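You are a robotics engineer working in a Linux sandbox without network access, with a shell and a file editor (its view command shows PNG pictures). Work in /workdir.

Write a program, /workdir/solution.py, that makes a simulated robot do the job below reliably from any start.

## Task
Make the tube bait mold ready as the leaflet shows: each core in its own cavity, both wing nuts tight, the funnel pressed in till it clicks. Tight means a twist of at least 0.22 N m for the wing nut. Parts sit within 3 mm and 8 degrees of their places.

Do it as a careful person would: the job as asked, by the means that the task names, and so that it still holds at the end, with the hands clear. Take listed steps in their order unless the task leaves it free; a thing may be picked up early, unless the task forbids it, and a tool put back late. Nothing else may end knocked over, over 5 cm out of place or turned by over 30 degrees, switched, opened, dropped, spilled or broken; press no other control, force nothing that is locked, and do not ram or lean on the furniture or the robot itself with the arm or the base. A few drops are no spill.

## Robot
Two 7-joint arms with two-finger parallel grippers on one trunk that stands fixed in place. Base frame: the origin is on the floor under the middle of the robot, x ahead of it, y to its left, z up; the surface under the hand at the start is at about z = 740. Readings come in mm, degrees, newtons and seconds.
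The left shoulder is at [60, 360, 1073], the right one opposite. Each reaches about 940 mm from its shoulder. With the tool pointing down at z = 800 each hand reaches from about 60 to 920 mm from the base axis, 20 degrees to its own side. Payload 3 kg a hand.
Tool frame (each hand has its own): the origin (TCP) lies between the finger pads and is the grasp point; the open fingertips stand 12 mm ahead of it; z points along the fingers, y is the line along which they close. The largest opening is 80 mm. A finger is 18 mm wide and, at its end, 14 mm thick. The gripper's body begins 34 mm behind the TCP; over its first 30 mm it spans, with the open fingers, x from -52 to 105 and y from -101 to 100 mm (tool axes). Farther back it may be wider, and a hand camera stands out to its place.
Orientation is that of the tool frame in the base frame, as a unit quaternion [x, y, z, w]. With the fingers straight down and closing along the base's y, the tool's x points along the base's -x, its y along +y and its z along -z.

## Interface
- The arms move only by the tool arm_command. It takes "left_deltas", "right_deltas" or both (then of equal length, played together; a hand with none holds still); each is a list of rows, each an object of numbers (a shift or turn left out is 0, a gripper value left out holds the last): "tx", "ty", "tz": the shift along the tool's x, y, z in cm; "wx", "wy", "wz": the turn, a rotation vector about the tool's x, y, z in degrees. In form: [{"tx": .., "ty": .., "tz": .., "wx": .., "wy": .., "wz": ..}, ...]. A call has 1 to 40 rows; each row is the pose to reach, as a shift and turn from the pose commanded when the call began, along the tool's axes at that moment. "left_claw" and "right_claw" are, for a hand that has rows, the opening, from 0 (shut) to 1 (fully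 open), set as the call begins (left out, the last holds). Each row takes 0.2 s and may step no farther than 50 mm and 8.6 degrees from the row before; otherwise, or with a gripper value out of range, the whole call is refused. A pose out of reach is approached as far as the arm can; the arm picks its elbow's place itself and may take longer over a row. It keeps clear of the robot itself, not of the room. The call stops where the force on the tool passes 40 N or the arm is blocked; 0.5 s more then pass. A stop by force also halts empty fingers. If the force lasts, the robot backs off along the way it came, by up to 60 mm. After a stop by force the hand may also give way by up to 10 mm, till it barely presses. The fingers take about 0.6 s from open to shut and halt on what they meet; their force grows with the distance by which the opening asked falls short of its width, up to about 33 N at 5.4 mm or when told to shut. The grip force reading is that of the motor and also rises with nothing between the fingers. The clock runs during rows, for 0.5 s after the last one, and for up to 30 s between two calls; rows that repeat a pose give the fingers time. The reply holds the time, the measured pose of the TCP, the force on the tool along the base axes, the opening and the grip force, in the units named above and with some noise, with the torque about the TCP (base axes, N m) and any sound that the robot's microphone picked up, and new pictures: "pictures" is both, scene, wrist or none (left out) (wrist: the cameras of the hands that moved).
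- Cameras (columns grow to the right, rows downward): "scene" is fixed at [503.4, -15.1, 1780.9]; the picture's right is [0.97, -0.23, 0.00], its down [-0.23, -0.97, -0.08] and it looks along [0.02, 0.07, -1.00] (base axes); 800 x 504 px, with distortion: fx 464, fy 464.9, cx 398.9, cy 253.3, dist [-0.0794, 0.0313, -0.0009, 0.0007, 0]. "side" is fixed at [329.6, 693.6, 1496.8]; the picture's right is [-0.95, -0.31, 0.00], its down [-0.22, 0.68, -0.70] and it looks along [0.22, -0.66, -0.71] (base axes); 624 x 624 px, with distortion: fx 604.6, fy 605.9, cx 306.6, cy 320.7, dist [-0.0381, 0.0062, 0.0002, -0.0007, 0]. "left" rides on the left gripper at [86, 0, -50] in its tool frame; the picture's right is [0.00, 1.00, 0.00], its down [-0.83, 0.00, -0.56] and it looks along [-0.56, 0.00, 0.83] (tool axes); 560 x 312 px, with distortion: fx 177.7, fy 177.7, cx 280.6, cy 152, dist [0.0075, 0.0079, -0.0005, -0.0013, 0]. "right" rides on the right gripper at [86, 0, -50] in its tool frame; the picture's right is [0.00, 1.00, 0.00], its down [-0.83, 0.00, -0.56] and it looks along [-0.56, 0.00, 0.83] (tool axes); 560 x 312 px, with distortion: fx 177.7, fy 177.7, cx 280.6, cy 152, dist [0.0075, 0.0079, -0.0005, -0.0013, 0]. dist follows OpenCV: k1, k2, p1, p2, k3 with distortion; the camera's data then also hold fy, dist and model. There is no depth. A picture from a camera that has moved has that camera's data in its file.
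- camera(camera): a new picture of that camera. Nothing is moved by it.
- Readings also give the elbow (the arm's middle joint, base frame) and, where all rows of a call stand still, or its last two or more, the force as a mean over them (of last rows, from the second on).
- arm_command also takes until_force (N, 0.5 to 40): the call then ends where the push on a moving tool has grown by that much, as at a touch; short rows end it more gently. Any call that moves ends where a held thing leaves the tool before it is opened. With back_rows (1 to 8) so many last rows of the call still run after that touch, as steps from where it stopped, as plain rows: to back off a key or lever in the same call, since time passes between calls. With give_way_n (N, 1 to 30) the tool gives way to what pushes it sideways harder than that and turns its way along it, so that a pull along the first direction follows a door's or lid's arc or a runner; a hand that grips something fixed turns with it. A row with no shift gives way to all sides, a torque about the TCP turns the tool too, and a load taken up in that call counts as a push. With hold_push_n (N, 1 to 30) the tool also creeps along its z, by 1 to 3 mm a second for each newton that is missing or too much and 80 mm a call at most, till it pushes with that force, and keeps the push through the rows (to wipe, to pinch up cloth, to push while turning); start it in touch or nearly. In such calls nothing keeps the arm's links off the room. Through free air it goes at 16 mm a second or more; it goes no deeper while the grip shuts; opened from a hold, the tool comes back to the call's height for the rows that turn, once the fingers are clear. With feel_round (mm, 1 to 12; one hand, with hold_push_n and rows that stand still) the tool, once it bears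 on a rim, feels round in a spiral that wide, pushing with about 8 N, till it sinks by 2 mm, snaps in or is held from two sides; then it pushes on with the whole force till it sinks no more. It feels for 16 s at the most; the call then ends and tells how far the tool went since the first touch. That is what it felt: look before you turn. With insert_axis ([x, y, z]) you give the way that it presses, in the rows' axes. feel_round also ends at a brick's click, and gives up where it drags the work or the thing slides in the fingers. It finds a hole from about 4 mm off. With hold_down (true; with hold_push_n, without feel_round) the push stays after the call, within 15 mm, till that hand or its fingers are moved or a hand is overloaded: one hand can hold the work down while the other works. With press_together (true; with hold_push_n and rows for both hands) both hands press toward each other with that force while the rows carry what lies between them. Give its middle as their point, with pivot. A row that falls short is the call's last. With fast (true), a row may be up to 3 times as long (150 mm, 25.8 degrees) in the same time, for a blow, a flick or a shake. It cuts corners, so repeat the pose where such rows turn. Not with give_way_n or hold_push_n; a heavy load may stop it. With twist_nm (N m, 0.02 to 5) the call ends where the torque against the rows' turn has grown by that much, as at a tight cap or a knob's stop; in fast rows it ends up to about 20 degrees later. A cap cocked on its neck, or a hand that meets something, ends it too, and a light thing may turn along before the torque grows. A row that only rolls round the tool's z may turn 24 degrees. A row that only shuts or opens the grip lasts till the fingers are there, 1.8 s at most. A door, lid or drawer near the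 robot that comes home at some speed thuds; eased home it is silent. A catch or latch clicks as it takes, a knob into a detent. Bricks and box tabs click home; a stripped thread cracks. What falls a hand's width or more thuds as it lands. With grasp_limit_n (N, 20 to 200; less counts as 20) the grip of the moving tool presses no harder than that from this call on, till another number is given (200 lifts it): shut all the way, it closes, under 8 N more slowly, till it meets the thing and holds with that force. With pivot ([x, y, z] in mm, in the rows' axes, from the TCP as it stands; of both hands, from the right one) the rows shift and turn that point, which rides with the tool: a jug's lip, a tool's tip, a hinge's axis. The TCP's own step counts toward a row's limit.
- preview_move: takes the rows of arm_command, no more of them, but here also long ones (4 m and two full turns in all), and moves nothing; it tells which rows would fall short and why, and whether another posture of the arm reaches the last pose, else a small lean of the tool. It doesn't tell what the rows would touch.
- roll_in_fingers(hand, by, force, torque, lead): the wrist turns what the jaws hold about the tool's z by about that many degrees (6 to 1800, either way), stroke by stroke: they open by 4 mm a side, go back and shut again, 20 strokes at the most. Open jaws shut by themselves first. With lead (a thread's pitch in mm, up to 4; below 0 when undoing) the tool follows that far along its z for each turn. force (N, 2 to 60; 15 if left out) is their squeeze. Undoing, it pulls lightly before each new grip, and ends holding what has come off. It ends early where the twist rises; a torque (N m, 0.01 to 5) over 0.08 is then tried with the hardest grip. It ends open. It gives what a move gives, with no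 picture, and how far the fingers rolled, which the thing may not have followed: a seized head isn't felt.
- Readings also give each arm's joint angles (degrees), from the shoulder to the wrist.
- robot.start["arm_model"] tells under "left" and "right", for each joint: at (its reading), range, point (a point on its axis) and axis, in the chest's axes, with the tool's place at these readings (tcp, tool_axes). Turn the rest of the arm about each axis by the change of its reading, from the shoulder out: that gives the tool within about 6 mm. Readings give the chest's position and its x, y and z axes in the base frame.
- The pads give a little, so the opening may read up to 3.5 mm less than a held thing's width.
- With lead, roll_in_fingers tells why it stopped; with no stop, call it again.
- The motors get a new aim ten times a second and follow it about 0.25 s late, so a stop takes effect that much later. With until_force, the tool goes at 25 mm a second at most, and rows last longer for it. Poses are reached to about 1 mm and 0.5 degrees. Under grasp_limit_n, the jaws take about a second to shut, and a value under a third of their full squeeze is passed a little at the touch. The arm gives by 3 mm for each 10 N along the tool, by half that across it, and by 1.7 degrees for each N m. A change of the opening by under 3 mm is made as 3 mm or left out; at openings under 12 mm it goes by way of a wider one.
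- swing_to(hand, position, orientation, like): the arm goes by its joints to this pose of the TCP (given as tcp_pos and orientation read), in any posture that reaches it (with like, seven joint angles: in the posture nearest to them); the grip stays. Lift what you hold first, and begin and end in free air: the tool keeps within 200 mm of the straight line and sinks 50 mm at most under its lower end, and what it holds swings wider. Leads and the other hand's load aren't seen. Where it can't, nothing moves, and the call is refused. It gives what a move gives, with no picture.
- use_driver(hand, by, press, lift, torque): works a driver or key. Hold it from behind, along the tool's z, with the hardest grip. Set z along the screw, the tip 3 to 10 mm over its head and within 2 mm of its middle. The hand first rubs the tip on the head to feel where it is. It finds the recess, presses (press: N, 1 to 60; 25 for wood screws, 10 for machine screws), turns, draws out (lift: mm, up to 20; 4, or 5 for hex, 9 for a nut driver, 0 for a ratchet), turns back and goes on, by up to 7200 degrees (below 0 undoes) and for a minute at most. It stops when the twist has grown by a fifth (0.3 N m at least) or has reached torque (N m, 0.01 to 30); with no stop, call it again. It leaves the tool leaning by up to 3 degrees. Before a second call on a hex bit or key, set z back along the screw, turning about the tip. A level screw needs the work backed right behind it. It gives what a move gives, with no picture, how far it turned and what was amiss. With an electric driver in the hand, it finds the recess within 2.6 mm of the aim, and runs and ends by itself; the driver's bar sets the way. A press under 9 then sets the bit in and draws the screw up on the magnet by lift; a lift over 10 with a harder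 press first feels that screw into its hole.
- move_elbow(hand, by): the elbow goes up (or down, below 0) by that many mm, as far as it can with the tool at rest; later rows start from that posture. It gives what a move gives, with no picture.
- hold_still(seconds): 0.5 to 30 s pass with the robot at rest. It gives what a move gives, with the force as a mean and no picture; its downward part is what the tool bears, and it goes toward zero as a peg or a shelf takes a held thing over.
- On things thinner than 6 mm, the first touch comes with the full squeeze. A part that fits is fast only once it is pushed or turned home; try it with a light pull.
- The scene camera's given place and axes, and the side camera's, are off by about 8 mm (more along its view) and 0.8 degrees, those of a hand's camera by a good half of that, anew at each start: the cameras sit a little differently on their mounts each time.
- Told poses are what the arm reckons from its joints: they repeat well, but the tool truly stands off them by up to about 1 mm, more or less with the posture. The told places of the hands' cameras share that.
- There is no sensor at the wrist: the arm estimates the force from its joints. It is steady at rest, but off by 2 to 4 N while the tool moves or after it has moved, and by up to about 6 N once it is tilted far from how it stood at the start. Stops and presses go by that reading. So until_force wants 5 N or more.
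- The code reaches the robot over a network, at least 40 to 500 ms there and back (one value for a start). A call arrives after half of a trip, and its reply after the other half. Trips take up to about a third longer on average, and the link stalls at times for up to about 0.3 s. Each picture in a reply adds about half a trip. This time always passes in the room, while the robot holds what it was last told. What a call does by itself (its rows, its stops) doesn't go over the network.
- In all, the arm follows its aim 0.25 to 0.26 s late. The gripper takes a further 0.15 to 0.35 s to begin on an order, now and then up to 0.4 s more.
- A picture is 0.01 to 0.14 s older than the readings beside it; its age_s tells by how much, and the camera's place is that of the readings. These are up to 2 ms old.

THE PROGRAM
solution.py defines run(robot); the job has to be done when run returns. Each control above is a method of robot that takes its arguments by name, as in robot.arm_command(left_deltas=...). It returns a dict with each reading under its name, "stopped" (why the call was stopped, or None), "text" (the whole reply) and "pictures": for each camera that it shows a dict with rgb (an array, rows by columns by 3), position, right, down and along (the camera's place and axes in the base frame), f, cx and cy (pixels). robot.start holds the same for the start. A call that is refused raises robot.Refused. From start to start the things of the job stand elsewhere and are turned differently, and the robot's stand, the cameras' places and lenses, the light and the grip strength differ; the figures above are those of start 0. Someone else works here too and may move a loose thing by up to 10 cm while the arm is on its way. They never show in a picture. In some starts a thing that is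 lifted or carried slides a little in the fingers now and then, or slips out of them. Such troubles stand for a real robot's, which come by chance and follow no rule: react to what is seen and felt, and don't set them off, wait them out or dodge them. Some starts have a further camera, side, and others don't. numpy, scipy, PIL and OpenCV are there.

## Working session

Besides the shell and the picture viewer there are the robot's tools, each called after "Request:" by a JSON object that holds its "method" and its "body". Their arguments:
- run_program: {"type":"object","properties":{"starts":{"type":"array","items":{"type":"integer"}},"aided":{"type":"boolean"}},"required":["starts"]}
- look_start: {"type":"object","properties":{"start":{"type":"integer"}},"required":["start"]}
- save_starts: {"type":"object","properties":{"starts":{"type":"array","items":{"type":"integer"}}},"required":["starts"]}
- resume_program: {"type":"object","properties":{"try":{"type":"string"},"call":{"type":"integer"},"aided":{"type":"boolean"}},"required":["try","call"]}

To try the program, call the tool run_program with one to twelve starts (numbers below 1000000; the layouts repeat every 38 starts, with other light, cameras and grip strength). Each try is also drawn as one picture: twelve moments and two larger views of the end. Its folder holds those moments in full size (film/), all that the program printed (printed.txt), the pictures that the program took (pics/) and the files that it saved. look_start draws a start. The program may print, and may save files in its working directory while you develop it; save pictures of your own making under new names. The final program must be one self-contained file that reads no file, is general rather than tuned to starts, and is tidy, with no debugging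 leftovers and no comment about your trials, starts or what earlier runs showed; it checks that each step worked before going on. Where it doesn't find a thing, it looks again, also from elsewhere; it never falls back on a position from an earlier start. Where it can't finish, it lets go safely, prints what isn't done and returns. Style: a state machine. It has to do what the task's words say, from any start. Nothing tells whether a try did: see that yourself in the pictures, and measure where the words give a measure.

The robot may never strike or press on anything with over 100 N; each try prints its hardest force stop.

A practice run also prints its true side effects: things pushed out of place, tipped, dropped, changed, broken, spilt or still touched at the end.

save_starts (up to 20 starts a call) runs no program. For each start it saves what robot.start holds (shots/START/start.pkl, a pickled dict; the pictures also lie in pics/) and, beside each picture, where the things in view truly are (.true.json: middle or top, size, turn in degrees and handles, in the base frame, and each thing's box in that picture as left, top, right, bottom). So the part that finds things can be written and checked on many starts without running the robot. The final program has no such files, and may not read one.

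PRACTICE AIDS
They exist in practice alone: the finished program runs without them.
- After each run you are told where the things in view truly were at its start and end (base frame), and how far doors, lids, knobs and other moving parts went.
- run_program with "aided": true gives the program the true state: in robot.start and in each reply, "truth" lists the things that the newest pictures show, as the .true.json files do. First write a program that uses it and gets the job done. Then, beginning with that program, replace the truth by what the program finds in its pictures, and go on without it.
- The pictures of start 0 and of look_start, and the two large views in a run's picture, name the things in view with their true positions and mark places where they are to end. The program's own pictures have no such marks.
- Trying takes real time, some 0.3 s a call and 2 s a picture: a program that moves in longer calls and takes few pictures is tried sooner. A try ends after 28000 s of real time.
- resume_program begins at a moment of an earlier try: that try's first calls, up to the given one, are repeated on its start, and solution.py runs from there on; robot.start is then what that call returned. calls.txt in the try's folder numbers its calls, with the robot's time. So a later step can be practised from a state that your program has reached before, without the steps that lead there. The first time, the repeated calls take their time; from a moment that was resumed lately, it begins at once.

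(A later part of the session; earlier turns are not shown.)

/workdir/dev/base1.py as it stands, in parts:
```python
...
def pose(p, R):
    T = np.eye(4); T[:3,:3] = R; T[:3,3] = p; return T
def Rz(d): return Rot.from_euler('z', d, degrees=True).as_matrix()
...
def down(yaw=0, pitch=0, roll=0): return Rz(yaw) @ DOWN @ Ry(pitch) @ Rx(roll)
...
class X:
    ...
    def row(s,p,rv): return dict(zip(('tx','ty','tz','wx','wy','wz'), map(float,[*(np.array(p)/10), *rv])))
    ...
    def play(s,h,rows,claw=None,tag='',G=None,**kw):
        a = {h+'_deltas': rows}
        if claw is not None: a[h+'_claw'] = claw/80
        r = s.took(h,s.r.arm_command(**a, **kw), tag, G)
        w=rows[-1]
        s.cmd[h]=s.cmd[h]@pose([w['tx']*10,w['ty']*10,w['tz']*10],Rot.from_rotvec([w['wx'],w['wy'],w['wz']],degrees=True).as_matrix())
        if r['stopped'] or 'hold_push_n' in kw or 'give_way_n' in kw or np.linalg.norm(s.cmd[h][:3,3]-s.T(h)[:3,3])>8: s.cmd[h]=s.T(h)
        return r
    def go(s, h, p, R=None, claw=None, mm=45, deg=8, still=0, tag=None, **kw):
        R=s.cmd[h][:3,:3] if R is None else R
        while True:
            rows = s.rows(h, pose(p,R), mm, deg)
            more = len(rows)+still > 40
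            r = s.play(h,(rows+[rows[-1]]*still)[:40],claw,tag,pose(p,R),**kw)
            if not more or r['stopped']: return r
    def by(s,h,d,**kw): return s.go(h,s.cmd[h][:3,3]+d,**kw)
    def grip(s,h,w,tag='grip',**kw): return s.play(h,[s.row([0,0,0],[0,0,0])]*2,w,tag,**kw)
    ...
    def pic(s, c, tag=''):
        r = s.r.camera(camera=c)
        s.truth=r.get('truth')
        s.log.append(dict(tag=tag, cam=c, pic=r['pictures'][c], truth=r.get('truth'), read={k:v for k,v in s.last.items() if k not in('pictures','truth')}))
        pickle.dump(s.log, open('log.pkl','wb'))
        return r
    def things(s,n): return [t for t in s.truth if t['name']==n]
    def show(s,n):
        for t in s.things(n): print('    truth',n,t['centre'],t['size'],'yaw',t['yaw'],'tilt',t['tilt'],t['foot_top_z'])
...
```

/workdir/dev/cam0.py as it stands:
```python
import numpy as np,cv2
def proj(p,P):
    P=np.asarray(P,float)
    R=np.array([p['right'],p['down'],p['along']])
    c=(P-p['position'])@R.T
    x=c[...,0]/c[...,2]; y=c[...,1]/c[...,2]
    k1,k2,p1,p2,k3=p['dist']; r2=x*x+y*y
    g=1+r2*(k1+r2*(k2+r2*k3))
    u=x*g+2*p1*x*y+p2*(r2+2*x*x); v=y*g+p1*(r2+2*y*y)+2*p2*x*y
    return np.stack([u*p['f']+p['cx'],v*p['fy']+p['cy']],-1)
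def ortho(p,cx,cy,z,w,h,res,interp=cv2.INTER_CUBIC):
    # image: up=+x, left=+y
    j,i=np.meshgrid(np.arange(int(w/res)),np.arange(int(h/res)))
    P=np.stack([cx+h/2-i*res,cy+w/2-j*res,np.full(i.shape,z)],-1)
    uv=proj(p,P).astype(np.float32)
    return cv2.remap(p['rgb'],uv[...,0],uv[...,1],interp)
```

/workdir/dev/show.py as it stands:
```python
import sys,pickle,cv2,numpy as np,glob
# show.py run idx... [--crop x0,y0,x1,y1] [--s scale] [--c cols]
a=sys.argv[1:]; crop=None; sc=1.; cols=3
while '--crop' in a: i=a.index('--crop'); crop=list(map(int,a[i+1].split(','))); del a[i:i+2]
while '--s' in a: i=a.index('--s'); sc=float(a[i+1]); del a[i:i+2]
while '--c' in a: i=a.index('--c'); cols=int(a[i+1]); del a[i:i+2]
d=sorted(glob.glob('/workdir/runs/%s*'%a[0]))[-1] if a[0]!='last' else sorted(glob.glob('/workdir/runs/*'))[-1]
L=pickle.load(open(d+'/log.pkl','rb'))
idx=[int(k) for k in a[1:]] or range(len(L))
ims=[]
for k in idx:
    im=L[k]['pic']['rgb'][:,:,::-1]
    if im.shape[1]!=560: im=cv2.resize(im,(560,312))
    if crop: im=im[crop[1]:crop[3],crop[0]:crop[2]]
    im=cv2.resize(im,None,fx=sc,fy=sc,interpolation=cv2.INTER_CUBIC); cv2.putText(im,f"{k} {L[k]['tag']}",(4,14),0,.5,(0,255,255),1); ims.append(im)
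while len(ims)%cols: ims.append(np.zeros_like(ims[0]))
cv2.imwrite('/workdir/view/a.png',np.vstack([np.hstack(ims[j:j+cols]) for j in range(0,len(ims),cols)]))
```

```bash
cd /workdir; d=$(ls -d runs/* | tail -1); echo $d; grep -v 'truth mold core' $d/out.txt | sed 's/ M \[[^]]*\]//; s/ q \[[^]]*\]//' | cut -c1-420; grep 'truth mold core' $d/out.txt | tail -4; tail -1 $d/calls.txt; python3 dev/show.py last 0 1 2 3 4 5 21 22 23 24 25 26 27 28 29 30 --crop 140,100,420,312 --s 1.5 --c 4
```

```text
runs/006_start0
at core 8.2 [746.3, 126.3, 766.0] err [-0.07  0.28  0.5 ] [0.12 0.23 0.25] F [-0.1, 0.4, -1.5] w 40.0 0.1 
grip 10.1 [746.5, 126.3, 765.3]  F [-0.2, 1.1, -0.3] w 15.2 32.8 
lifted 11.5 [746.2, 125.9, 855.8] err [-0.17 -0.12  0.3 ] [ 0.12  0.23 -0.32] F [0.6, 0.2, 0.1] w 0.0 25.1 ['stopped in row 3 (left hand): the held thing left the tool; the commanded pose is now the measured one']
hover 16.8 [539.5, 170.5, 799.6] err [ 0.5 -1.5 -0.4] [ 0.   -0.16  0.16] F [-0.6, 0.4, -0.3] w 0.0 25.0 
down 19.1 [539.5, 170.9, 780.4] err [ 0.5 -1.1  0.4] [ 0.   -0.16  0.16] F [0.0, -0.1, 0.5] w 0.0 25.3 ["stopped in row 4 (left hand): the force on the tool changed by as much as was asked; the commanded pose now lies on the row's line, as far along as the tool got"]
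grip 20.9 [539.5, 170.9, 780.5]  F [0.1, -0.4, 0.2] w 30.0 0.1 
at core 28.9 [663.3, 277.8, 765.1] err [ 0.41 -0.22 -0.4 ] [-0.14  0.08 -0.28] F [0.0, 0.0, -0.9] w 40.0 0.1 
grip 30.7 [663.1, 277.8, 765.1]  F [-0.1, 0.0, -0.7] w 15.2 32.7 
lifted 31.8 [663.4, 278.1, 854.2] err [ 0.51  0.08 -1.3 ] [-0.03  0.11 -0.28] F [0.2, 0.8, -2.3] w 15.2 32.6 
hover 35.5 [538.8, 144.4, 799.6] err [-0.2  0.4 -0.4] [ 0.08  0.08 -0.08] F [-1.1, 0.7, -1.6] w 15.2 32.8 
down 37.5 [539.2, 144.1, 787.0] err [0.2 0.1 7. ] [ 0.08  0.08 -0.08] F [-0.5, 0.6, 0.9] w 15.2 32.9 ["stopped in row 4 (left hand): the force on the tool changed by as much as was asked; the commanded pose now lies on the row's line, as far along as the tool got"]
grip 39.3 [539.2, 144.1, 787.0]  F [-0.4, 0.4, 0.7] w 30.2 0.0 
at core 48.0 [699.1, 77.4, 765.3] err [-0.25  0.04 -0.2 ] [-0.03  0.16  0.  ] F [-0.2, -0.1, -0.2] w 40.1 0.0 
grip 50.0 [699.2, 77.5, 765.3]  F [-0.1, -0.1, 0.0] w 15.2 33.1 
lifted 51.1 [699.0, 77.5, 855.2] err [-0.35  0.14 -0.3 ] [-0.03  0.16  0.1 ] F [0.1, 1.0, -2.1] w 15.2 32.9 
hover 54.3 [538.7, 115.9, 800.0] err [-0.3 -0.1  0. ] [ 0.   -0.16 -0.  ] F [-0.3, -0.3, 0.1] w 15.2 33.1 
down 56.3 [539.1, 116.0, 785.2] err [0.1 0.  5.2] [ 0.   -0.16 -0.  ] F [-0.4, 1.3, 1.1] w 15.2 33.1 ["stopped in row 4 (left hand): the force on the tool changed by as much as was asked; the commanded pose now lies on the row's line, as far along as the tool got"]
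grip 58.1 [539.2, 116.0, 785.2]  F [-0.2, 0.9, 1.0] w 30.2 0.1 
at core 65.5 [681.9, 337.4, 764.9] err [-0.13 -0.05 -0.6 ] [-0.18  0.43 -0.17] F [-0.8, -0.3, -1.6] w 40.1 0.0 
grip 67.3 [681.8, 337.5, 765.0]  F [-0.7, -0.2, -1.3] w 15.3 33.2 
lifted 68.4 [682.1, 337.0, 854.0] err [ 0.07 -0.45 -1.5 ] [-0.05  0.34 -0.17] F [0.8, 0.1, -2.0] w 15.3 32.9 
hover 73.6 [539.0, 88.6, 800.1] err [0.  0.6 0.1] [-0.    0.32 -0.16] F [-0.6, 0.1, -1.3] w 15.3 33.4 
down 75.7 [539.2, 87.7, 785.3] err [ 0.2 -0.3  5.3] [-0.    0.32 -0.16] F [0.2, -1.0, -0.2] w 15.3 32.9 ["stopped in row 4 (left hand): the force on the tool changed by as much as was asked; the commanded pose now lies on the row's line, as far along as the tool got"]
grip 77.3 [539.2, 87.8, 785.3]  F [0.1, -0.8, -0.1] w 30.2 0.0 
at pin 84.9 [578.4, -46.5, 767.0] err [-0.6  1.5  0. ] [-0.23 -0.11  0.23] F [-0.4, 0.1, -0.1] w 40.3 0.1 
grip 86.7 [578.5, -46.5, 766.9]  F [-0.9, 0.5, -0.8] w 9.0 33.3 
lifted 88.2 [578.2, -46.4, 856.9] err [-0.8  1.6 -0.1] [-0.23 -0.11  0.23] F [0.2, 0.4, -1.0] w 8.9 32.9 
hover 91.8 [598.6, 199.1, 801.6] err [-1.4  1.1 -0.4] [-0.23 -0.11  0.23] F [0.3, 0.3, -0.8] w 8.9 33.1 
down 93.5 [599.1, 199.0, 794.5] err [-0.9  1.  14.5] [-0.23 -0.11  0.23] F [-0.4, 0.4, 0.2] w 8.9 32.3 ["stopped in row 4 (left hand): the force on the tool changed by as much as was asked; the commanded pose now lies on the row's line, as far along as the tool got"]
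feel 97.9 [599.9, 197.3, 783.2]  F [-0.6, 0.2, 1.2] w 8.9 32.7 ['the left tool went since the first touch: [0.2, -1.6, -11.2]', 'stopped in row 2 (left hand): it sank and bears again, or is held from two sides; the commanded pose is now the measured one']
grip 99.7 [599.9, 197.3, 783.2]  F [-0.2, 0.0, 0.2] w 29.9 0.1 
    truth dowel pin [600.0, 198.0, 770.0] [10.0, 10.0, 26.0] yaw -125.0 tilt 0 [757.0, 783.0]
    truth dowel pin [356.0, -71.0, 753.0] [10.0, 10.0, 26.0] yaw -152.0 tilt 0 [740.0, 766.0]
at pin 106.1 [356.0, -70.7, 766.7] err [ 0.   0.3 -0.3] [0.11 0.11 0.  ] F [-0.8, 0.2, 0.1] w 39.9 0.1 
grip 107.9 [356.0, -70.5, 766.6]  F [-0.6, 0.1, 0.0] w 8.9 33.1 
lifted 109.0 [356.4, -70.7, 856.6] err [ 0.4  0.3 -0.4] [0.11 0.11 0.11] F [-0.8, -0.5, -1.5] w 8.9 33.4 
hover 112.8 [599.9, 61.9, 801.4] err [-0.1 -0.1 -0.6] [ 0.11 -0.    0.  ] F [-0.1, -0.7, 0.1] w 8.9 33.0 
down 115.1 [600.0, 61.6, 783.5] err [ 0.  -0.4  3.5] [ 0.   -0.    0.11] F [0.6, 0.0, 0.4] w 8.9 32.7 ["stopped in row 5 (left hand): the force on the tool changed by as much as was asked; the commanded pose now lies on the row's line, as far along as the tool got"]
feel 120.6 [599.2, 61.6, 783.4]  F [-0.5, -0.5, 0.0] w 8.9 33.7 ['the left tool went since the first touch: [-0.8, 0.1, -0.3]', 'stopped in row 2 (left hand): it sank and bears again, or is held from two sides; the commanded pose is now the measured one']
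grip 122.4 [599.2, 61.5, 783.4]  F [-0.5, -0.3, 0.3] w 29.9 0.0 
    truth dowel pin [600.0, 198.0, 770.0] [10.0, 10.0, 26.0] yaw -125.0 tilt 0 [757.0, 783.0]
    truth dowel pin [600.0, 62.0, 770.0] [10.0, 10.0, 26.0] yaw -149.0 tilt 0 [757.0, 783.0]
    truth mold core [747.0, 139.0, 751.0] [16.0, 40.0, 23.0] yaw -3.0 tilt 0 [740.0, 763.0]
    truth mold core [554.0, 144.0, 771.0] [16.0, 45.0, 23.0] yaw -90.0 tilt 0 [760.0, 783.0]
    truth mold core [556.0, 116.0, 771.0] [16.0, 50.0, 23.0] yaw -90.0 tilt 0 [760.0, 783.0]
    truth mold core [559.0, 88.0, 771.0] [16.0, 55.0, 23.0] yaw -90.0 tilt 0 [760.0, 783.0]
101 123.8 s camera
```

View /workdir/view/a.png

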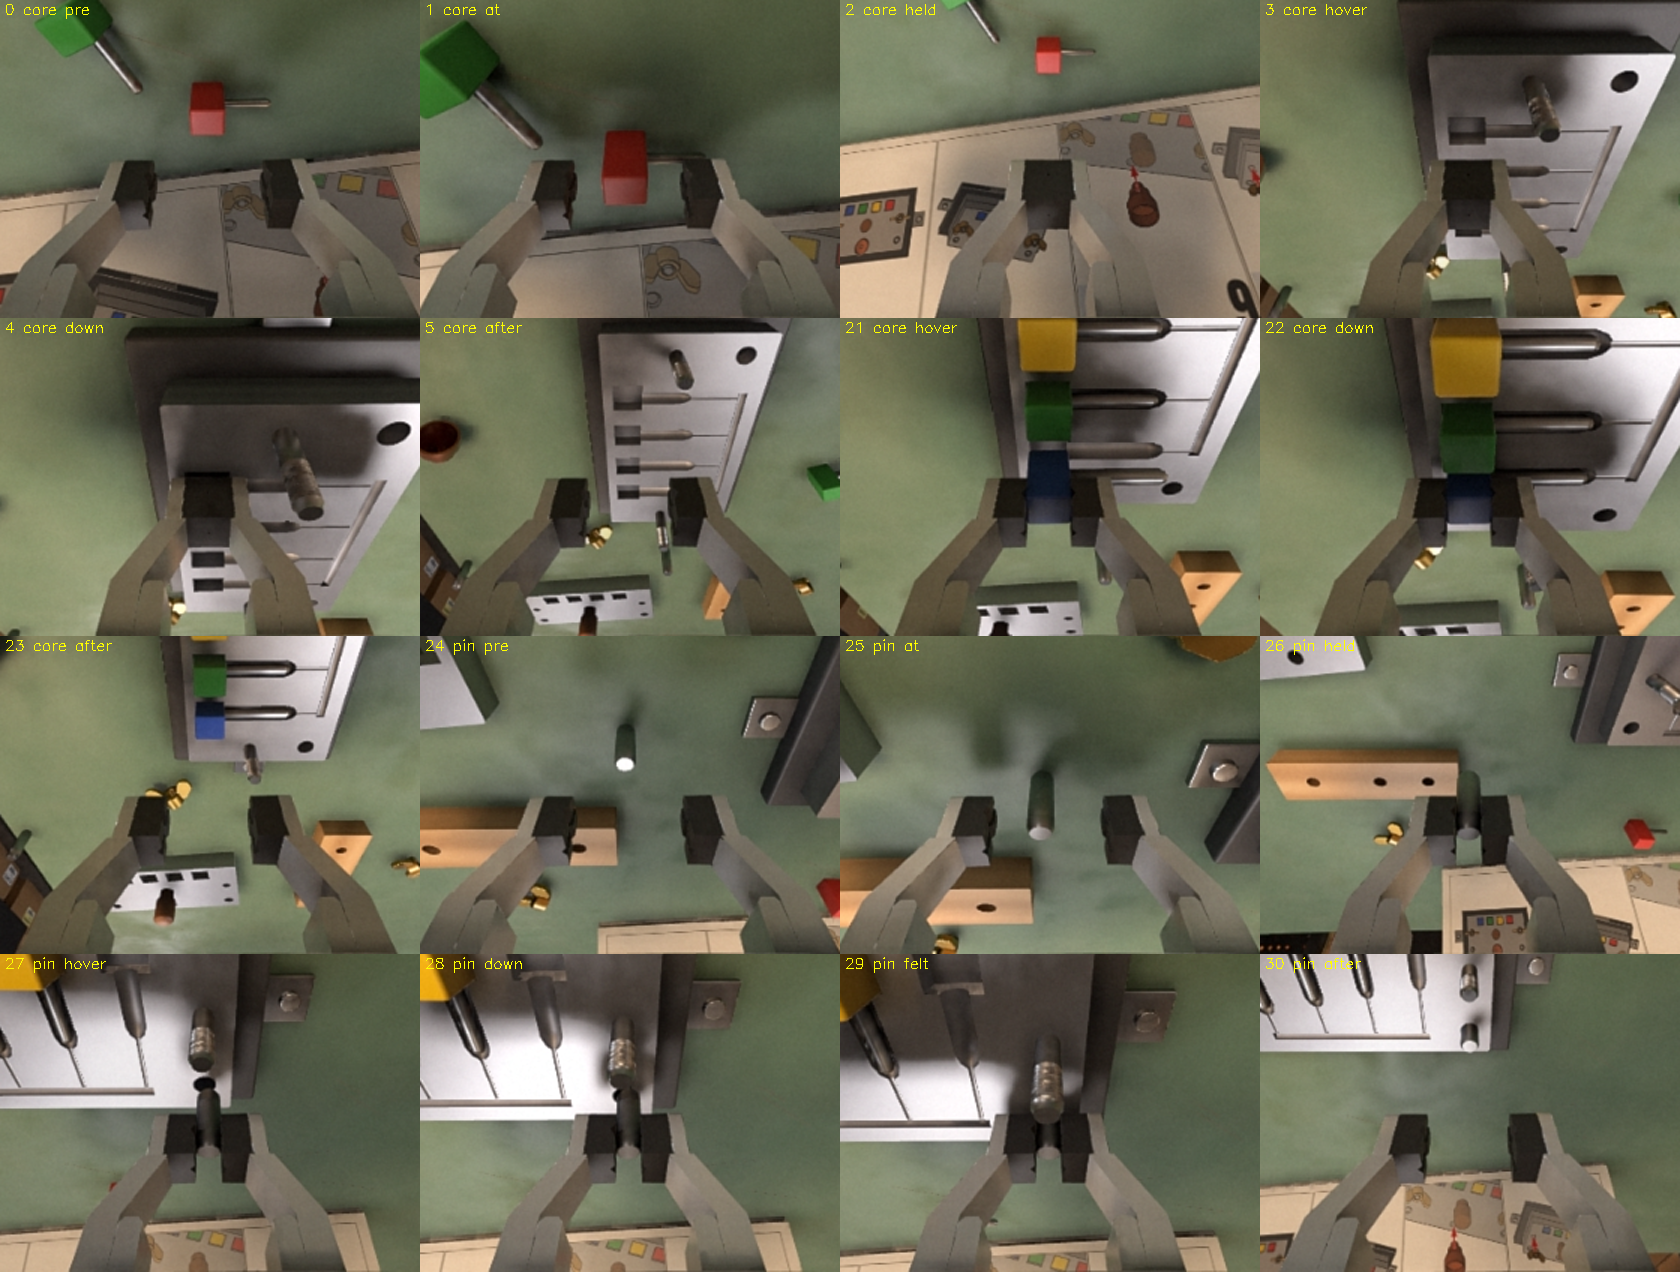

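```bash
cd /workdir; cat >> dev/cam0.py <<'E'
from scipy.spatial.transform import Rotation as Rot
def cam(p,d):
    d=np.array(d,float)
    R=np.array([p['right'],p['down'],p['along']]); q=dict(p)
    R2=Rot.from_rotvec(d[3:],degrees=True).as_matrix()@R
    q['right'],q['down'],q['along']=R2; q['position']=p['position']+d[:3]@R
    return q
def ortho2(p,c,yaw,w,h,res,grid=10):
    j,i=np.meshgrid(np.arange(int(w/res)),np.arange(int(h/res)))
    R=Rot.from_euler('z',yaw,degrees=True).as_matrix()
    P=np.stack([j*res-w/2,h/2-i*res,0*i],-1)@R.T+c
    uv=proj(p,P).astype(np.float32)
    im=cv2.remap(p['rgb'],uv[...,0],uv[...,1],cv2.INTER_CUBIC)[:,:,::-1].copy()
    for a in range(-200,200,grid):
        for b in range(-200,200,grid):
            cv2.circle(im,(round((a+w/2)/res),round((h/2-b)/res)),2 if a==0 or b==0 else 1,(255,255,0),-1)
    return im
E
python3 - <<'E'
import sys; sys.path.insert(0,'/workdir/dev')
from cam0 import *
import pickle
L=pickle.load(open('/workdir/runs/004_start0/log.pkl','rb'))
d=[0.43,3.49,-1.18,-0.71,-0.25,-0.42]
a=np.hstack([ortho2(cam(L[k]['pic'],d),[489,-163,756.7],-174,200,110,.25) for k in (13,14)])
b=np.hstack([ortho2(cam(L[k]['pic'],d),c,y,50,50,.125,5) for k,c,y in ((9,[505,-6,748.7],-158),(10,[505,-6,748.7],-158),(7,[403,118,751.7],-116),(8,[403,118,751.7],-116))])
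cv2.imwrite('/workdir/view/a.png',np.vstack([a,b]))
E
```

```text
(no output)
```

View /workdir/view/a.png

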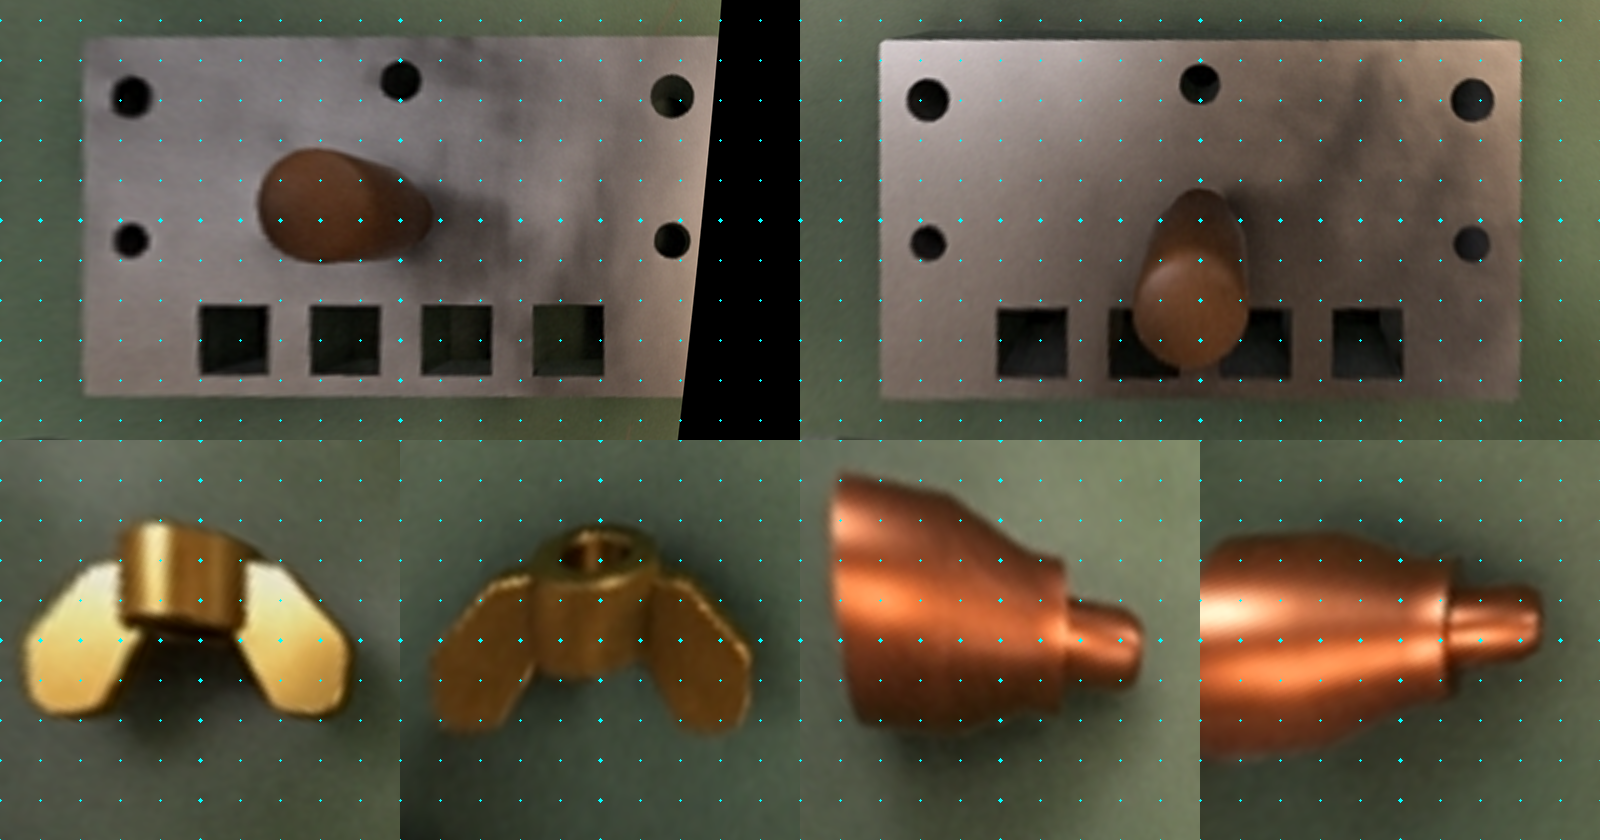

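```bash
cd /workdir; cat dev/base1.py - > solution.py <<'E'
def run(robot):
    x = X(robot); h='left'
    m=np.array([570,130.,0])
    # red core
    c=np.array([747,138.5,751])-Rz(-3)@[0,12,0]
    x.go(h,[c[0],c[1],860],down(-3),claw=40); x.go(h,[c[0],c[1],765.5]); x.grip(h,0); x.by(h,[0,0,90],mm=15,tag='lifted')
    p=m+[-30.7,42,0]
    x.go(h,p+[0,0,850],down(-90)); x.go(h,p+[0,0,800],still=1,tag='hover'); x.go(h,p+[0,0,780],mm=5,until_force=6,tag='down')
    x.grip(h,30); x.by(h,[0,0,80])
    x.go(h,[450,400,950],down(0))
    h='right'
    x.go(h,[489,-163,900],down(-45),claw=50); x.go(h,[489,-163,820]); x.pic(h,'lid pre')
    x.go(h,[489,-163,776],tag='at lid'); x.pic(h,'lid at'); x.grip(h,0); x.by(h,[0,0,90],mm=15,still=3,tag='lifted'); x.pic(h,'lid held'); x.show('upper mold half')
    x.go(h,m+[0,0,866],down(-45+84),mm=25,still=3,tag='over'); x.pic(h,'lid over'); x.show('upper mold half')
    x.go(h,m+[0,0,838],still=1,tag='hover'); x.pic(h,'lid hover'); x.show('upper mold half')
    x.go(h,m+[0,0,798],mm=5,until_force=12,tag='down'); x.pic(h,'lid down'); x.show('upper mold half')
    x.play(h,[x.row([0,0,0],[0,0,0])]*2,hold_push_n=15,feel_round=3,tag='feel'); x.pic(h,'lid felt'); x.show('upper mold half')
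    x.grip(h,50); x.by(h,[0,0,60]); x.pic(h,'lid after'); x.show('upper mold half')
    # nut
    a=np.array([-.375,.927,0]); c=np.array([505,-6,748.])+a*4
    x.go(h,[505,-40,900],down(90)); x.go(h,[480,-20,880],down(112,0),claw=60)
    x.go(h,c+[0,0,80],down(112,50),tag='tilted'); x.pic(h,'nut pre')
    x.go(h,c+[0,0,30]); x.pic(h,'nut pre')
    x.go(h,c+[0,0,7.8],mm=5,until_force=6,tag='at nut'); x.pic(h,'nut at'); x.grip(h,0); x.by(h,[0,0,90],mm=15,tag='lifted'); x.pic(h,'nut held'); x.show('wing nut')
    x.go(h,[480,-120,850],down(90,-25),tag='turned'); x.pic(h,'nut turned'); x.show('wing nut')
    x.go(h,[480,-120,775]); x.go(h,[480,-120,750],mm=4,until_force=5,tag='down'); x.pic(h,'nut down'); x.show('wing nut')
    x.grip(h,60); x.by(h,[0,0,40]); x.go(h,[480,-120,800],down(90,0)); x.pic(h,'nut after'); x.show('wing nut')
    for pitch in (-30,-45):
        x.go(h,[480,-220,830],down(90,pitch)); x.go(h,[480,-220,740],mm=10,until_force=6,tag='touch%d'%pitch); x.by(h,[0,0,60])
    x.go(h,[480,-120,850],down(90,0))
E
```

```text
(no output)
```

Request:
{"method": "resume_program", "body": {"try": "006_start0", "call": 100, "aided": true}}

```text
start 0: the program ran to its end; ended at 207 s after 56 calls; force stops 3, the hardest at 40 N; side effects: none; picture: runs/007_start0/film.png
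truly, at the start (base frame, mm): mold core middle [747.0, 138.0, 751.0], turned -3.0 degrees; mold core middle [671.0, 266.0, 751.0], turned -146.0 degrees; mold core middle [715.0, 84.0, 751.0], turned -67.0 degrees; mold core middle [676.0, 356.0, 751.0], turned 18.0 degrees; dowel pin middle [579.0, -48.0, 753.0], turned -130.0 degrees; dowel pin middle [356.0, -71.0, 753.0], turned -152.0 degrees; upper mold half middle [489.0, -163.0, 763.0], turned -174.0 degrees; wing nut middle [753.0, -128.0, 748.0], turned -39.0 degrees; wing nut middle [505.0, -6.0, 748.0], turned -158.0 degrees; sprue funnel middle [403.0, 118.0, 751.0], turned -116.0 degrees; pin rack middle [665.0, -130.0, 748.0], turned -90.0 degrees
truly, at the end (base frame, mm): mold core middle [551.0, 172.0, 771.0], turned -90.0 degrees; mold core middle [554.0, 144.0, 771.0], turned -90.0 degrees; mold core middle [556.0, 116.0, 771.0], turned -90.0 degrees; mold core middle [559.0, 88.0, 771.0], turned -90.0 degrees; dowel pin middle [600.0, 198.0, 770.0], turned -125.0 degrees; dowel pin middle [600.0, 62.0, 770.0], turned -148.0 degrees; upper mold half middle [570.0, 130.0, 791.0], turned -90.0 degrees; wing nut middle [753.0, -128.0, 748.0], turned -39.0 degrees; wing nut middle [505.0, -6.0, 748.0], turned -158.0 degrees; sprue funnel middle [403.0, 118.0, 751.0], turned -116.0 degrees; pin rack middle [665.0, -130.0, 748.0], turned -90.0 degrees
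```

```bash
cd /workdir; cat > dev/o.sh <<'E'
d=$(ls -d /workdir/runs/* | tail -1); echo $d; sed 's/; the commanded pose[^]]*//; s/err \[[^]]*\] \[[^]]*\]//' $d/out.txt | cut -c1-${1:-330}; tail -1 $d/calls.txt; tail -3 $d/printed.txt | cut -c1-400; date
E
sh dev/o.sh; python3 dev/show.py last --crop 80,40,480,312 --s 1.05 --c 4
```

```text
/workdir/runs/007_start0
grip 129.6 [746.1, 125.9, 765.4]  F [0.2, 0.0, -0.8] M [-0.05, -0.16, -0.11] w 15.2 33.0 q [16 56  4 79 -5 46 18] 
lifted 131.5 [746.6, 125.7, 855.1]  F [0.2, 0.5, -2.0] M [0.03, 0.04, -0.07] w 15.2 32.9 q [15 46  5 82 -4 52 18] 
hover 135.7 [539.6, 171.2, 799.2]  F [-0.1, 0.2, -0.4] M [0.06, -0.06, 0.01] w 15.2 32.9 q [  0  26  19 133 -20  24 -54] 
down 137.2 [539.2, 171.2, 791.5]  F [0.4, 0.8, -0.7] M [0.04, 0.05, -0.04] w 15.2 33.1 q [  1  27  18 133 -21  23 -54] ["stopped in row 4 (left hand): the force on the tool changed by as much as was asked]
grip 138.7 [539.2, 171.2, 791.6]  F [0.4, 0.1, -0.1] M [0.05, 0.07, -0.04] w 30.2 0.0 q [  1  27  18 133 -21  23 -54] 
at lid 147.6 [488.8, -162.2, 776.5]  F [-1.0, -0.1, 0.8] M [0.01, -0.23, -0.07] w 50.0 0.0 q [ 15  24   8 141 -11  16  78] 
grip 149.6 [489.0, -162.7, 776.0]  F [-0.4, -0.4, 0.0] M [-0.18, 0.03, 0.06] w 21.4 33.3 q [ 15  24   8 141 -11  16  78] 
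lifted 152.1 [488.9, -163.2, 866.1]  F [1.2, 0.4, -4.9] M [0.0, 0.18, -0.07] w 21.4 32.8 q [ 12   9  12 143  -4  28  73] 
    truth upper mold half [489.0, -163.0, 853.0] [160.0, 90.0, 46.0] yaw -174.0 tilt 0 [830.0, 876.0]
over 156.3 [569.6, 130.1, 866.5]  F [0.8, -1.2, -5.0] M [0.16, 0.14, -0.02] w 21.4 33.1 q [ 24  44  24  88 -21  52  17] 
    truth upper mold half [570.0, 130.0, 854.0] [160.0, 90.0, 46.0] yaw -90.0 tilt 0 [830.0, 877.0]
hover 157.7 [569.7, 130.5, 837.4]  F [0.8, -0.2, -5.2] M [0.1, 0.17, 0.15] w 21.4 32.8 q [ 25  47  23  87 -22  50  17] 
    truth upper mold half [570.0, 131.0, 825.0] [160.0, 90.0, 46.0] yaw -90.0 tilt 0 [802.0, 848.0]
down 160.0 [570.6, 130.4, 818.6]  F [-0.1, -0.7, -2.5] M [0.04, 0.12, 0.08] w 21.6 33.2 q [ 26  49  23  87 -23  48  17] ["stopped in row 6 (right hand): the force on the tool changed by as much as was asked]
    truth upper mold half [571.0, 131.0, 806.0] [160.0, 90.0, 46.0] yaw -90.0 tilt 1 [782.0, 830.0]
feel 164.7 [569.3, 129.9, 803.1]  F [1.1, -1.0, -1.9] M [-0.02, 0.1, 0.16] w 21.6 33.1 q [ 26  50  22  88 -23  45  18] ['the right tool went since the first touch: [-1.2, -0.4, -15.3]', 'stopped in row 2 (right hand): it sank and bears again, or is held from two sides]
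    truth upper mold half [570.0, 130.0, 791.0] [160.0, 90.0, 46.0] yaw -90.0 tilt 0 [768.0, 814.0]
grip 166.5 [569.3, 130.0, 803.2]  F [1.5, -0.8, 0.6] M [-0.07, 0.17, 0.15] w 49.6 0.1 q [ 26  50  22  88 -23  45  18] 
    truth upper mold half [570.0, 130.0, 791.0] [160.0, 90.0, 46.0] yaw -90.0 tilt 0 [768.0, 814.0]
tilted 173.5 [503.6, -2.0, 828.9]  F [-0.5, 1.0, -1.2] M [-0.35, -0.05, 0.02] w 59.6 0.1 q [ 33  42  22 101 -56  83 -29] 
at nut 176.6 [503.4, -0.7, 785.0]  F [0.9, 1.0, -1.3] M [-0.31, -0.04, -0.01] w 59.6 0.1 q [ 33  47  22  99 -58  81 -26] ['stops so far: 1, the hardest at 40 N', "stopped in row 2 (right hand): the force on the tool changed by as much as was asked]
grip 178.9 [503.2, -1.2, 785.1]  F [0.7, 0.6, -1.3] M [-0.3, 0.03, -0.03] w 0.0 23.6 q [ 33  47  22  99 -58  81 -26] ['stops so far: 1, the hardest at 40 N']
lifted 181.0 [503.5, -1.4, 874.8]  F [0.0, 1.6, -2.8] M [-0.49, -0.12, -0.08] w 0.0 22.9 q [ 31  37  24 102 -54  85 -31] ['stops so far: 1, the hardest at 40 N']
    truth wing nut [753.0, -128.0, 748.0] [40.0, 16.0, 22.0] yaw -39.0 tilt 90 [740.0, 756.0]
    truth wing nut [505.0, -6.0, 748.0] [40.0, 16.0, 22.0] yaw -158.0 tilt 90 [740.0, 756.0]
turned 184.2 [479.7, -120.4, 850.2]  F [0.7, 0.2, 0.5] M [0.15, 0.12, 0.1] w 0.0 23.8 q [-40  27  61 147   2  11 -74] ['stops so far: 1, the hardest at 40 N']
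    truth wing nut [753.0, -128.0, 748.0] [40.0, 16.0, 22.0] yaw -39.0 tilt 90 [740.0, 756.0]
    truth wing nut [505.0, -6.0, 748.0] [40.0, 16.0, 22.0] yaw -158.0 tilt 90 [740.0, 756.0]
down 187.8 [479.5, -120.8, 754.7]  F [1.0, -1.3, -0.2] M [0.21, 0.02, 0.11] w 10.0 0.0 q [-21  40  40 143  -4   0 -75] ['stops so far: 2, the hardest at 40 N', 'stopped in row 7 (right hand): the force on the tool passed its limit at 40 N (the readings are from after the stop)]
    truth wing nut [753.0, -128.0, 748.0] [40.0, 16.0, 22.0] yaw -39.0 tilt 90 [740.0, 756.0]
    truth wing nut [505.0, -6.0, 748.0] [40.0, 16.0, 22.0] yaw -158.0 tilt 90 [740.0, 756.0]
grip 190.0 [479.4, -120.8, 754.8]  F [1.0, -1.1, -0.2] M [0.19, 0.02, 0.11] w 60.2 0.0 q [-21  40  40 143  -4   0 -75] ['stops so far: 2, the hardest at 40 N']
    truth wing nut [753.0, -128.0, 748.0] [40.0, 16.0, 22.0] yaw -39.0 tilt 90 [740.0, 756.0]
    truth wing nut [505.0, -6.0, 748.0] [40.0, 16.0, 22.0] yaw -158.0 tilt 90 [740.0, 756.0]
touch-30 198.5 [479.6, -219.6, 754.8]  F [1.6, -0.6, 0.3] M [0.05, 0.09, -0.07] w 60.2 0.1 q [ -43   41   48  147   10    4 -103] ['stops so far: 3, the hardest at 40 N', 'stopped in row 10 (right hand): the force on the tool passed its limit at 40 N (the readings are from after the stop)]
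touch-45 204.1 [480.1, -220.2, 772.4]  F [0.8, 0.4, -0.3] M [0.07, -0.04, 0.06] w 60.2 0.0 q [ -61   52   57  147    9   10 -112] ['stops so far: 3, the hardest at 40 N', "stopped in row 7 (right hand): the force on the tool changed by as much as was asked]
156 207.1 s arm_command
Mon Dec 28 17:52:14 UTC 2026
```

View /workdir/view/a.png

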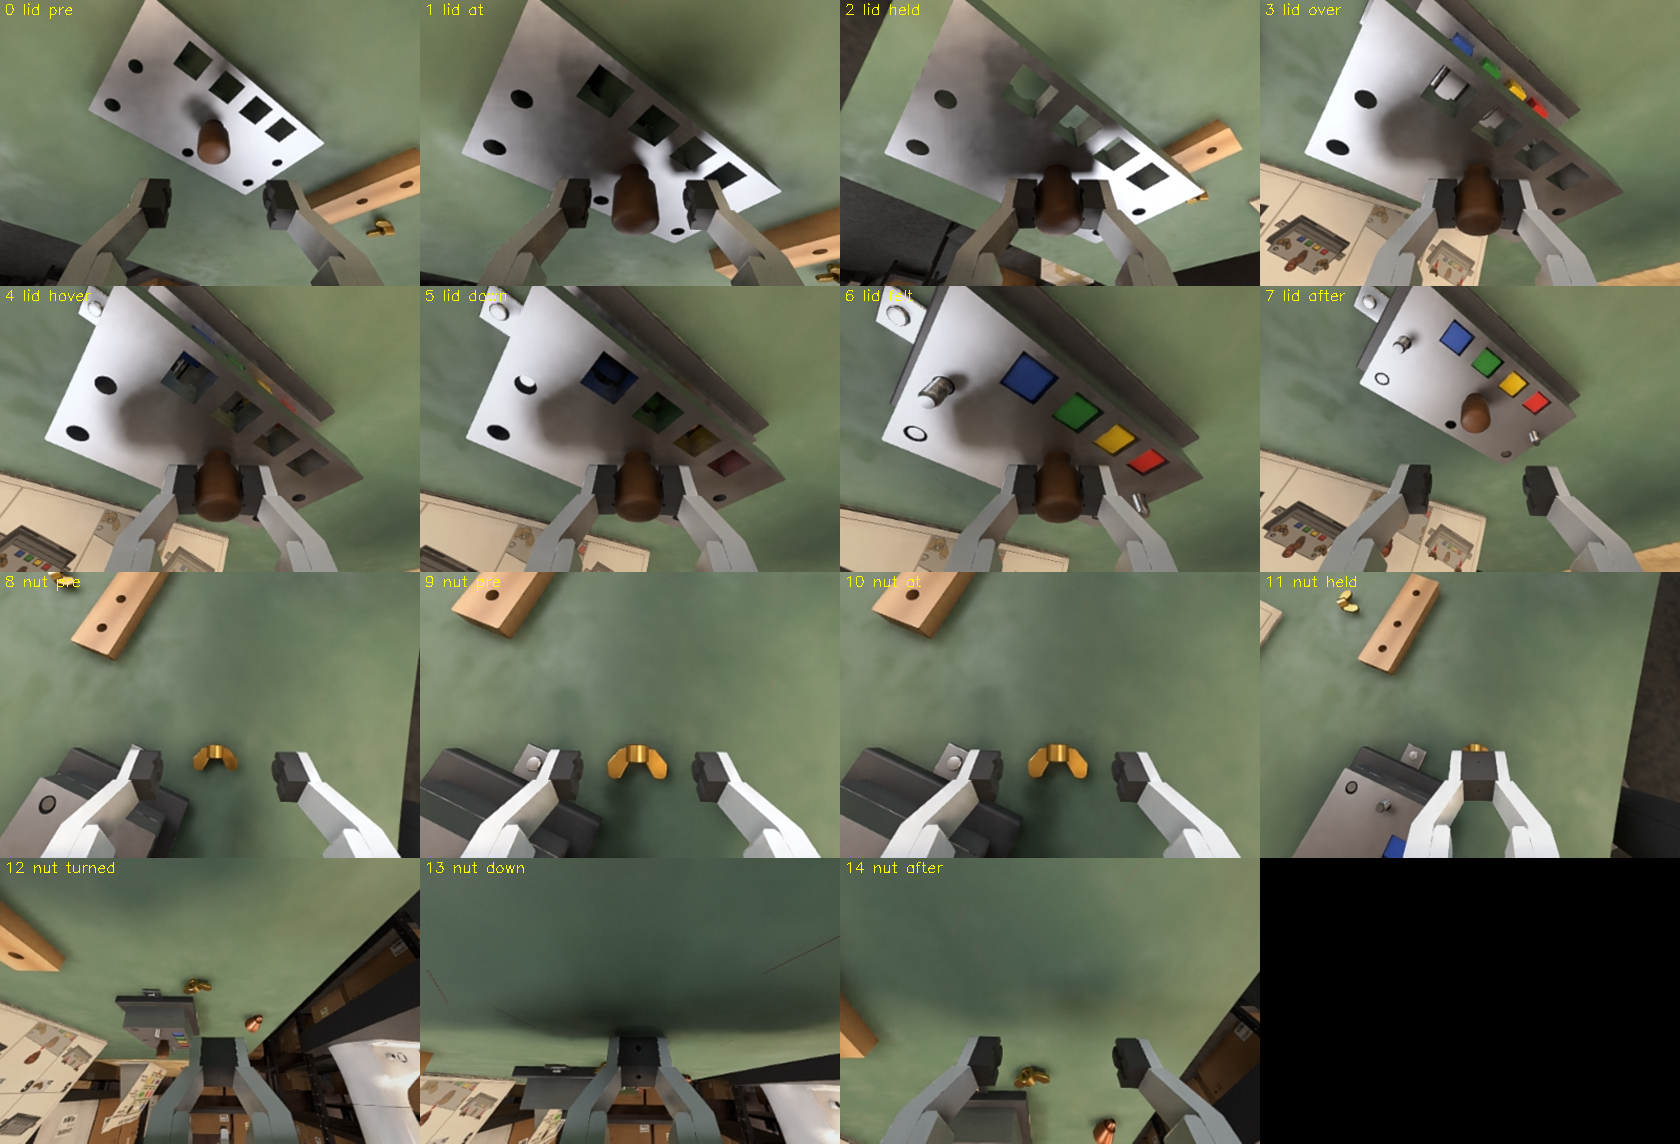

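```bash
cd /workdir; grep -n . runs/007_start0/calls.txt | sed -n '128,136p' | tr '\n' ';'; cat dev/base1.py - > solution.py <<'E'
def run(robot):
    x = X(robot); h='right'
    m=np.array([570,130.,0])
    a=np.array([-.375,.927,0]); c=np.array([505,-6,748.])+a*4
    x.go(h,[560,100,900]); x.go(h,[505,-40,900],down(112),claw=56)
    x.go(h,c+[0,0,50]); x.pic(h,'nut pre'); x.go(h,c+[0,0,5.5],mm=10,tag='at'); x.pic(h,'nut at'); x.grip(h,0); x.by(h,[0,0,60],mm=15,tag='lifted'); x.pic(h,'nut held')
    c=np.array([480,-200,748.])
    x.go(h,c+[0,0,60],down(90)); x.go(h,c+[0,0,6],mm=10,tag='put'); x.grip(h,56); x.by(h,[0,0,60]); x.pic(h,'nut put'); x.show('wing nut')
    x.go(h,c+[0,0,60],down(90,50),tag='tilted'); x.pic(h,'nut pre')
    x.go(h,c+[0,0,25]); x.pic(h,'nut pre')
    x.go(h,c+[0,0,7.8],mm=2,until_force=6,tag='at nut'); x.pic(h,'nut at'); x.grip(h,0); x.by(h,[0,0,60],mm=15,tag='lifted'); x.pic(h,'nut held'); x.show('wing nut')
    x.go(h,[480,-200,820],down(90,-32),tag='turned'); x.pic(h,'nut turned'); x.show('wing nut')
    x.go(h,[480,-200,765]); x.go(h,[480,-200,750],mm=1,until_force=5,tag='down'); x.pic(h,'nut down'); x.show('wing nut')
    x.grip(h,56); x.by(h,[0,0,40]); x.go(h,[480,-200,800],down(90,0)); x.pic(h,'nut after'); x.show('wing nut')
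    t=min(x.things('wing nut'),key=lambda t:t['centre'][0]); c=np.array(t['centre'])
    x.go(h,[c[0],c[1],800],down(90)); x.pic(h,'up pre')
    x.go(h,[c[0],c[1],759],mm=10,tag='at'); x.pic(h,'up at'); x.grip(h,0); x.by(h,[0,0,90],mm=15,tag='lifted'); x.pic(h,'up held'); x.show('wing nut')
    p=m+[-6,-68,0]
    x.go(h,p+[0,0,850],down(90)); x.go(h,p+[0,0,822],still=1,tag='hover'); x.pic(h,'hover'); x.show('wing nut')
    x.go(h,p+[0,0,800],mm=1,until_force=6,tag='down'); x.pic(h,'down'); x.show('wing nut')
E
```

```text
128:128 167.7 s arm_command;129:129 167.9 s camera;130:130 170.1 s arm_command;131:131 171.4 s arm_command;132:132 173.5 s arm_command;133:133 173.7 s camera;134:134 175.2 s arm_command;135:135 175.3 s camera;136:136 176.6 s arm_command;
```

Request:
{"method": "resume_program", "body": {"try": "007_start0", "call": 128, "aided": true}}

```text
start 0: the program ran to its end; ended at 227 s after 44 calls; force stops 0; side effects: tube nut is still touched; picture: runs/008_start0/film.png
truly, at the start (base frame, mm): mold core middle [747.0, 138.0, 751.0], turned -3.0 degrees; mold core middle [671.0, 266.0, 751.0], turned -146.0 degrees; mold core middle [715.0, 84.0, 751.0], turned -67.0 degrees; mold core middle [676.0, 356.0, 751.0], turned 18.0 degrees; dowel pin middle [579.0, -48.0, 753.0], turned -130.0 degrees; dowel pin middle [356.0, -71.0, 753.0], turned -152.0 degrees; upper mold half middle [489.0, -163.0, 763.0], turned -174.0 degrees; wing nut middle [753.0, -128.0, 748.0], turned -39.0 degrees; wing nut middle [505.0, -6.0, 748.0], turned -158.0 degrees; sprue funnel middle [403.0, 118.0, 751.0], turned -116.0 degrees; pin rack middle [665.0, -130.0, 748.0], turned -90.0 degrees
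truly, at the end (base frame, mm): mold core middle [609.0, 175.0, 776.0], turned -130.0 degrees; mold core middle [554.0, 144.0, 771.0], turned -90.0 degrees; mold core middle [556.0, 116.0, 771.0], turned -90.0 degrees; mold core middle [559.0, 88.0, 771.0], turned -90.0 degrees; dowel pin middle [600.0, 198.0, 770.0], turned -124.0 degrees; dowel pin middle [600.0, 62.0, 770.0], turned -149.0 degrees; upper mold half middle [569.0, 128.0, 802.0], turned -90.0 degrees; wing nut middle [753.0, -128.0, 748.0], turned -39.0 degrees; wing nut middle [564.0, 62.0, 802.0], turned -162.0 degrees; sprue funnel middle [403.0, 118.0, 751.0], turned -116.0 degrees; pin rack middle [665.0, -130.0, 748.0], turned -90.0 degrees; mold leaflet middle [902.0, 141.0, 873.0], turned -83.0 degrees
```

```bash
cd /workdir; sh dev/o.sh | grep -v '753.0, -128'; python3 dev/show.py last --crop 180,130,380,312 --s 1.6 --c 5
```

```text
/workdir/runs/008_start0
at 178.3 [503.1, -1.2, 753.3]  F [1.0, 0.1, 1.0] M [-0.05, 0.1, 0.08] w 55.5 0.1 q [  9  41  28 118 -39  30 -47] 
grip 180.7 [503.2, -1.2, 753.6]  F [1.2, 0.3, 0.9] M [-0.07, 0.12, 0.07] w 38.9 32.8 q [  9  41  28 118 -39  30 -47] 
lifted 182.2 [503.3, -1.3, 813.9]  F [-0.2, -0.3, -2.6] M [0.16, 0.05, -0.15] w 38.9 33.0 q [  4  34  34 121 -33  34 -51] 
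put 187.6 [480.2, -199.2, 754.4]  F [-0.2, 0.7, -0.2] M [-0.02, 0.1, 0.02] w 38.9 33.1 q [ -5  28  19 142 -37  15 -42] 
grip 189.2 [480.2, -199.3, 754.4]  F [-0.1, 0.8, -0.1] M [-0.03, 0.11, 0.02] w 55.9 0.0 q [ -5  28  19 142 -37  15 -42] 
    truth wing nut [483.0, -204.0, 748.0] [40.0, 16.0, 22.0] yaw 180.0 tilt 90 [734.0, 761.0]
tilted 192.6 [480.3, -198.9, 808.5]  F [1.5, 0.8, -1.4] M [-0.14, 0.19, -0.01] w 55.9 0.1 q [ 17  30  18 124 -50  74 -19] 
at nut 196.9 [480.3, -199.1, 756.5]  F [1.4, 1.4, 0.5] M [-0.16, 0.06, 0.02] w 55.9 0.0 q [ 18  38  16 121 -53  71 -15] 
grip 199.2 [480.2, -199.2, 756.7]  F [1.2, 1.4, 0.7] M [-0.15, 0.05, 0.03] w 38.0 32.9 q [ 18  38  16 121 -53  71 -15] 
lifted 200.9 [480.1, -199.8, 816.1]  F [1.1, 2.9, -3.1] M [-0.5, 0.3, -0.12] w 38.0 33.2 q [ 16  29  20 124 -50  74 -19] 
    truth wing nut [481.0, -205.0, 807.0] [40.0, 16.0, 22.0] yaw -179.0 tilt 91 [794.0, 820.0]
turned 204.3 [479.8, -199.5, 820.9]  F [0.4, 0.0, -0.3] M [0.08, -0.04, -0.07] w 37.8 33.1 q [-57  37  62 150  -2  10 -88] 
    truth wing nut [481.0, -191.0, 814.0] [40.0, 16.0, 22.0] yaw -164.0 tilt 9 [802.0, 826.0]
down 208.3 [480.1, -198.8, 758.6]  F [1.1, 0.0, 2.1] M [-0.06, -0.12, 0.06] w 37.8 32.7 q [-45  45  49 147  -5   4 -90] ["stopped in row 10 (right hand): the force on the tool changed by as much as was asked]
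    truth wing nut [481.0, -191.0, 752.0] [40.0, 16.0, 22.0] yaw -164.0 tilt 6 [740.0, 764.0]
grip 209.9 [480.2, -198.9, 758.7]  F [1.3, 0.1, 2.1] M [-0.07, -0.11, 0.07] w 55.8 0.0 q [-45  45  49 147  -5   4 -90] 
    truth wing nut [481.0, -192.0, 751.0] [40.0, 16.0, 22.0] yaw -164.0 tilt 0 [740.0, 762.0]
at 215.8 [480.7, -192.1, 759.7]  F [-0.4, 0.6, -0.1] M [-0.12, -0.11, 0.04] w 55.8 0.1 q [  4  26  13 143 -25  13 -49] 
grip 217.9 [481.1, -192.1, 758.8]  F [-0.2, 0.1, -0.4] M [-0.04, -0.07, 0.04] w 38.0 32.6 q [  4  26  13 143 -26  13 -49] 
lifted 219.8 [480.1, -192.8, 849.6]  F [-0.2, -0.3, -1.5] M [0.02, 0.1, -0.11] w 38.0 32.7 q [ -6  10  26 147 -10  24 -61] 
    truth wing nut [481.0, -192.0, 841.0] [40.0, 16.0, 22.0] yaw -164.0 tilt 0 [830.0, 852.0]
hover 223.1 [564.0, 61.6, 822.9]  F [0.9, 0.3, -0.2] M [0.01, 0.12, 0.03] w 38.0 33.2 q [ 20  40  22 102 -22  42 -37] 
    truth wing nut [564.0, 62.0, 815.0] [40.0, 16.0, 22.0] yaw -164.0 tilt 0 [804.0, 826.0]
down 226.9 [563.5, 61.8, 810.7]  F [0.4, 0.7, 1.0] M [-0.06, 0.08, 0.17] w 37.8 33.3 q [ 20  42  22 101 -22  41 -36] ["stopped in row 14 (right hand): the force on the tool changed by as much as was asked]
    truth wing nut [564.0, 62.0, 802.0] [40.0, 16.0, 22.0] yaw -162.0 tilt 0 [791.0, 813.0]
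172 227.1 s camera
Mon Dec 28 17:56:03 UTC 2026
```

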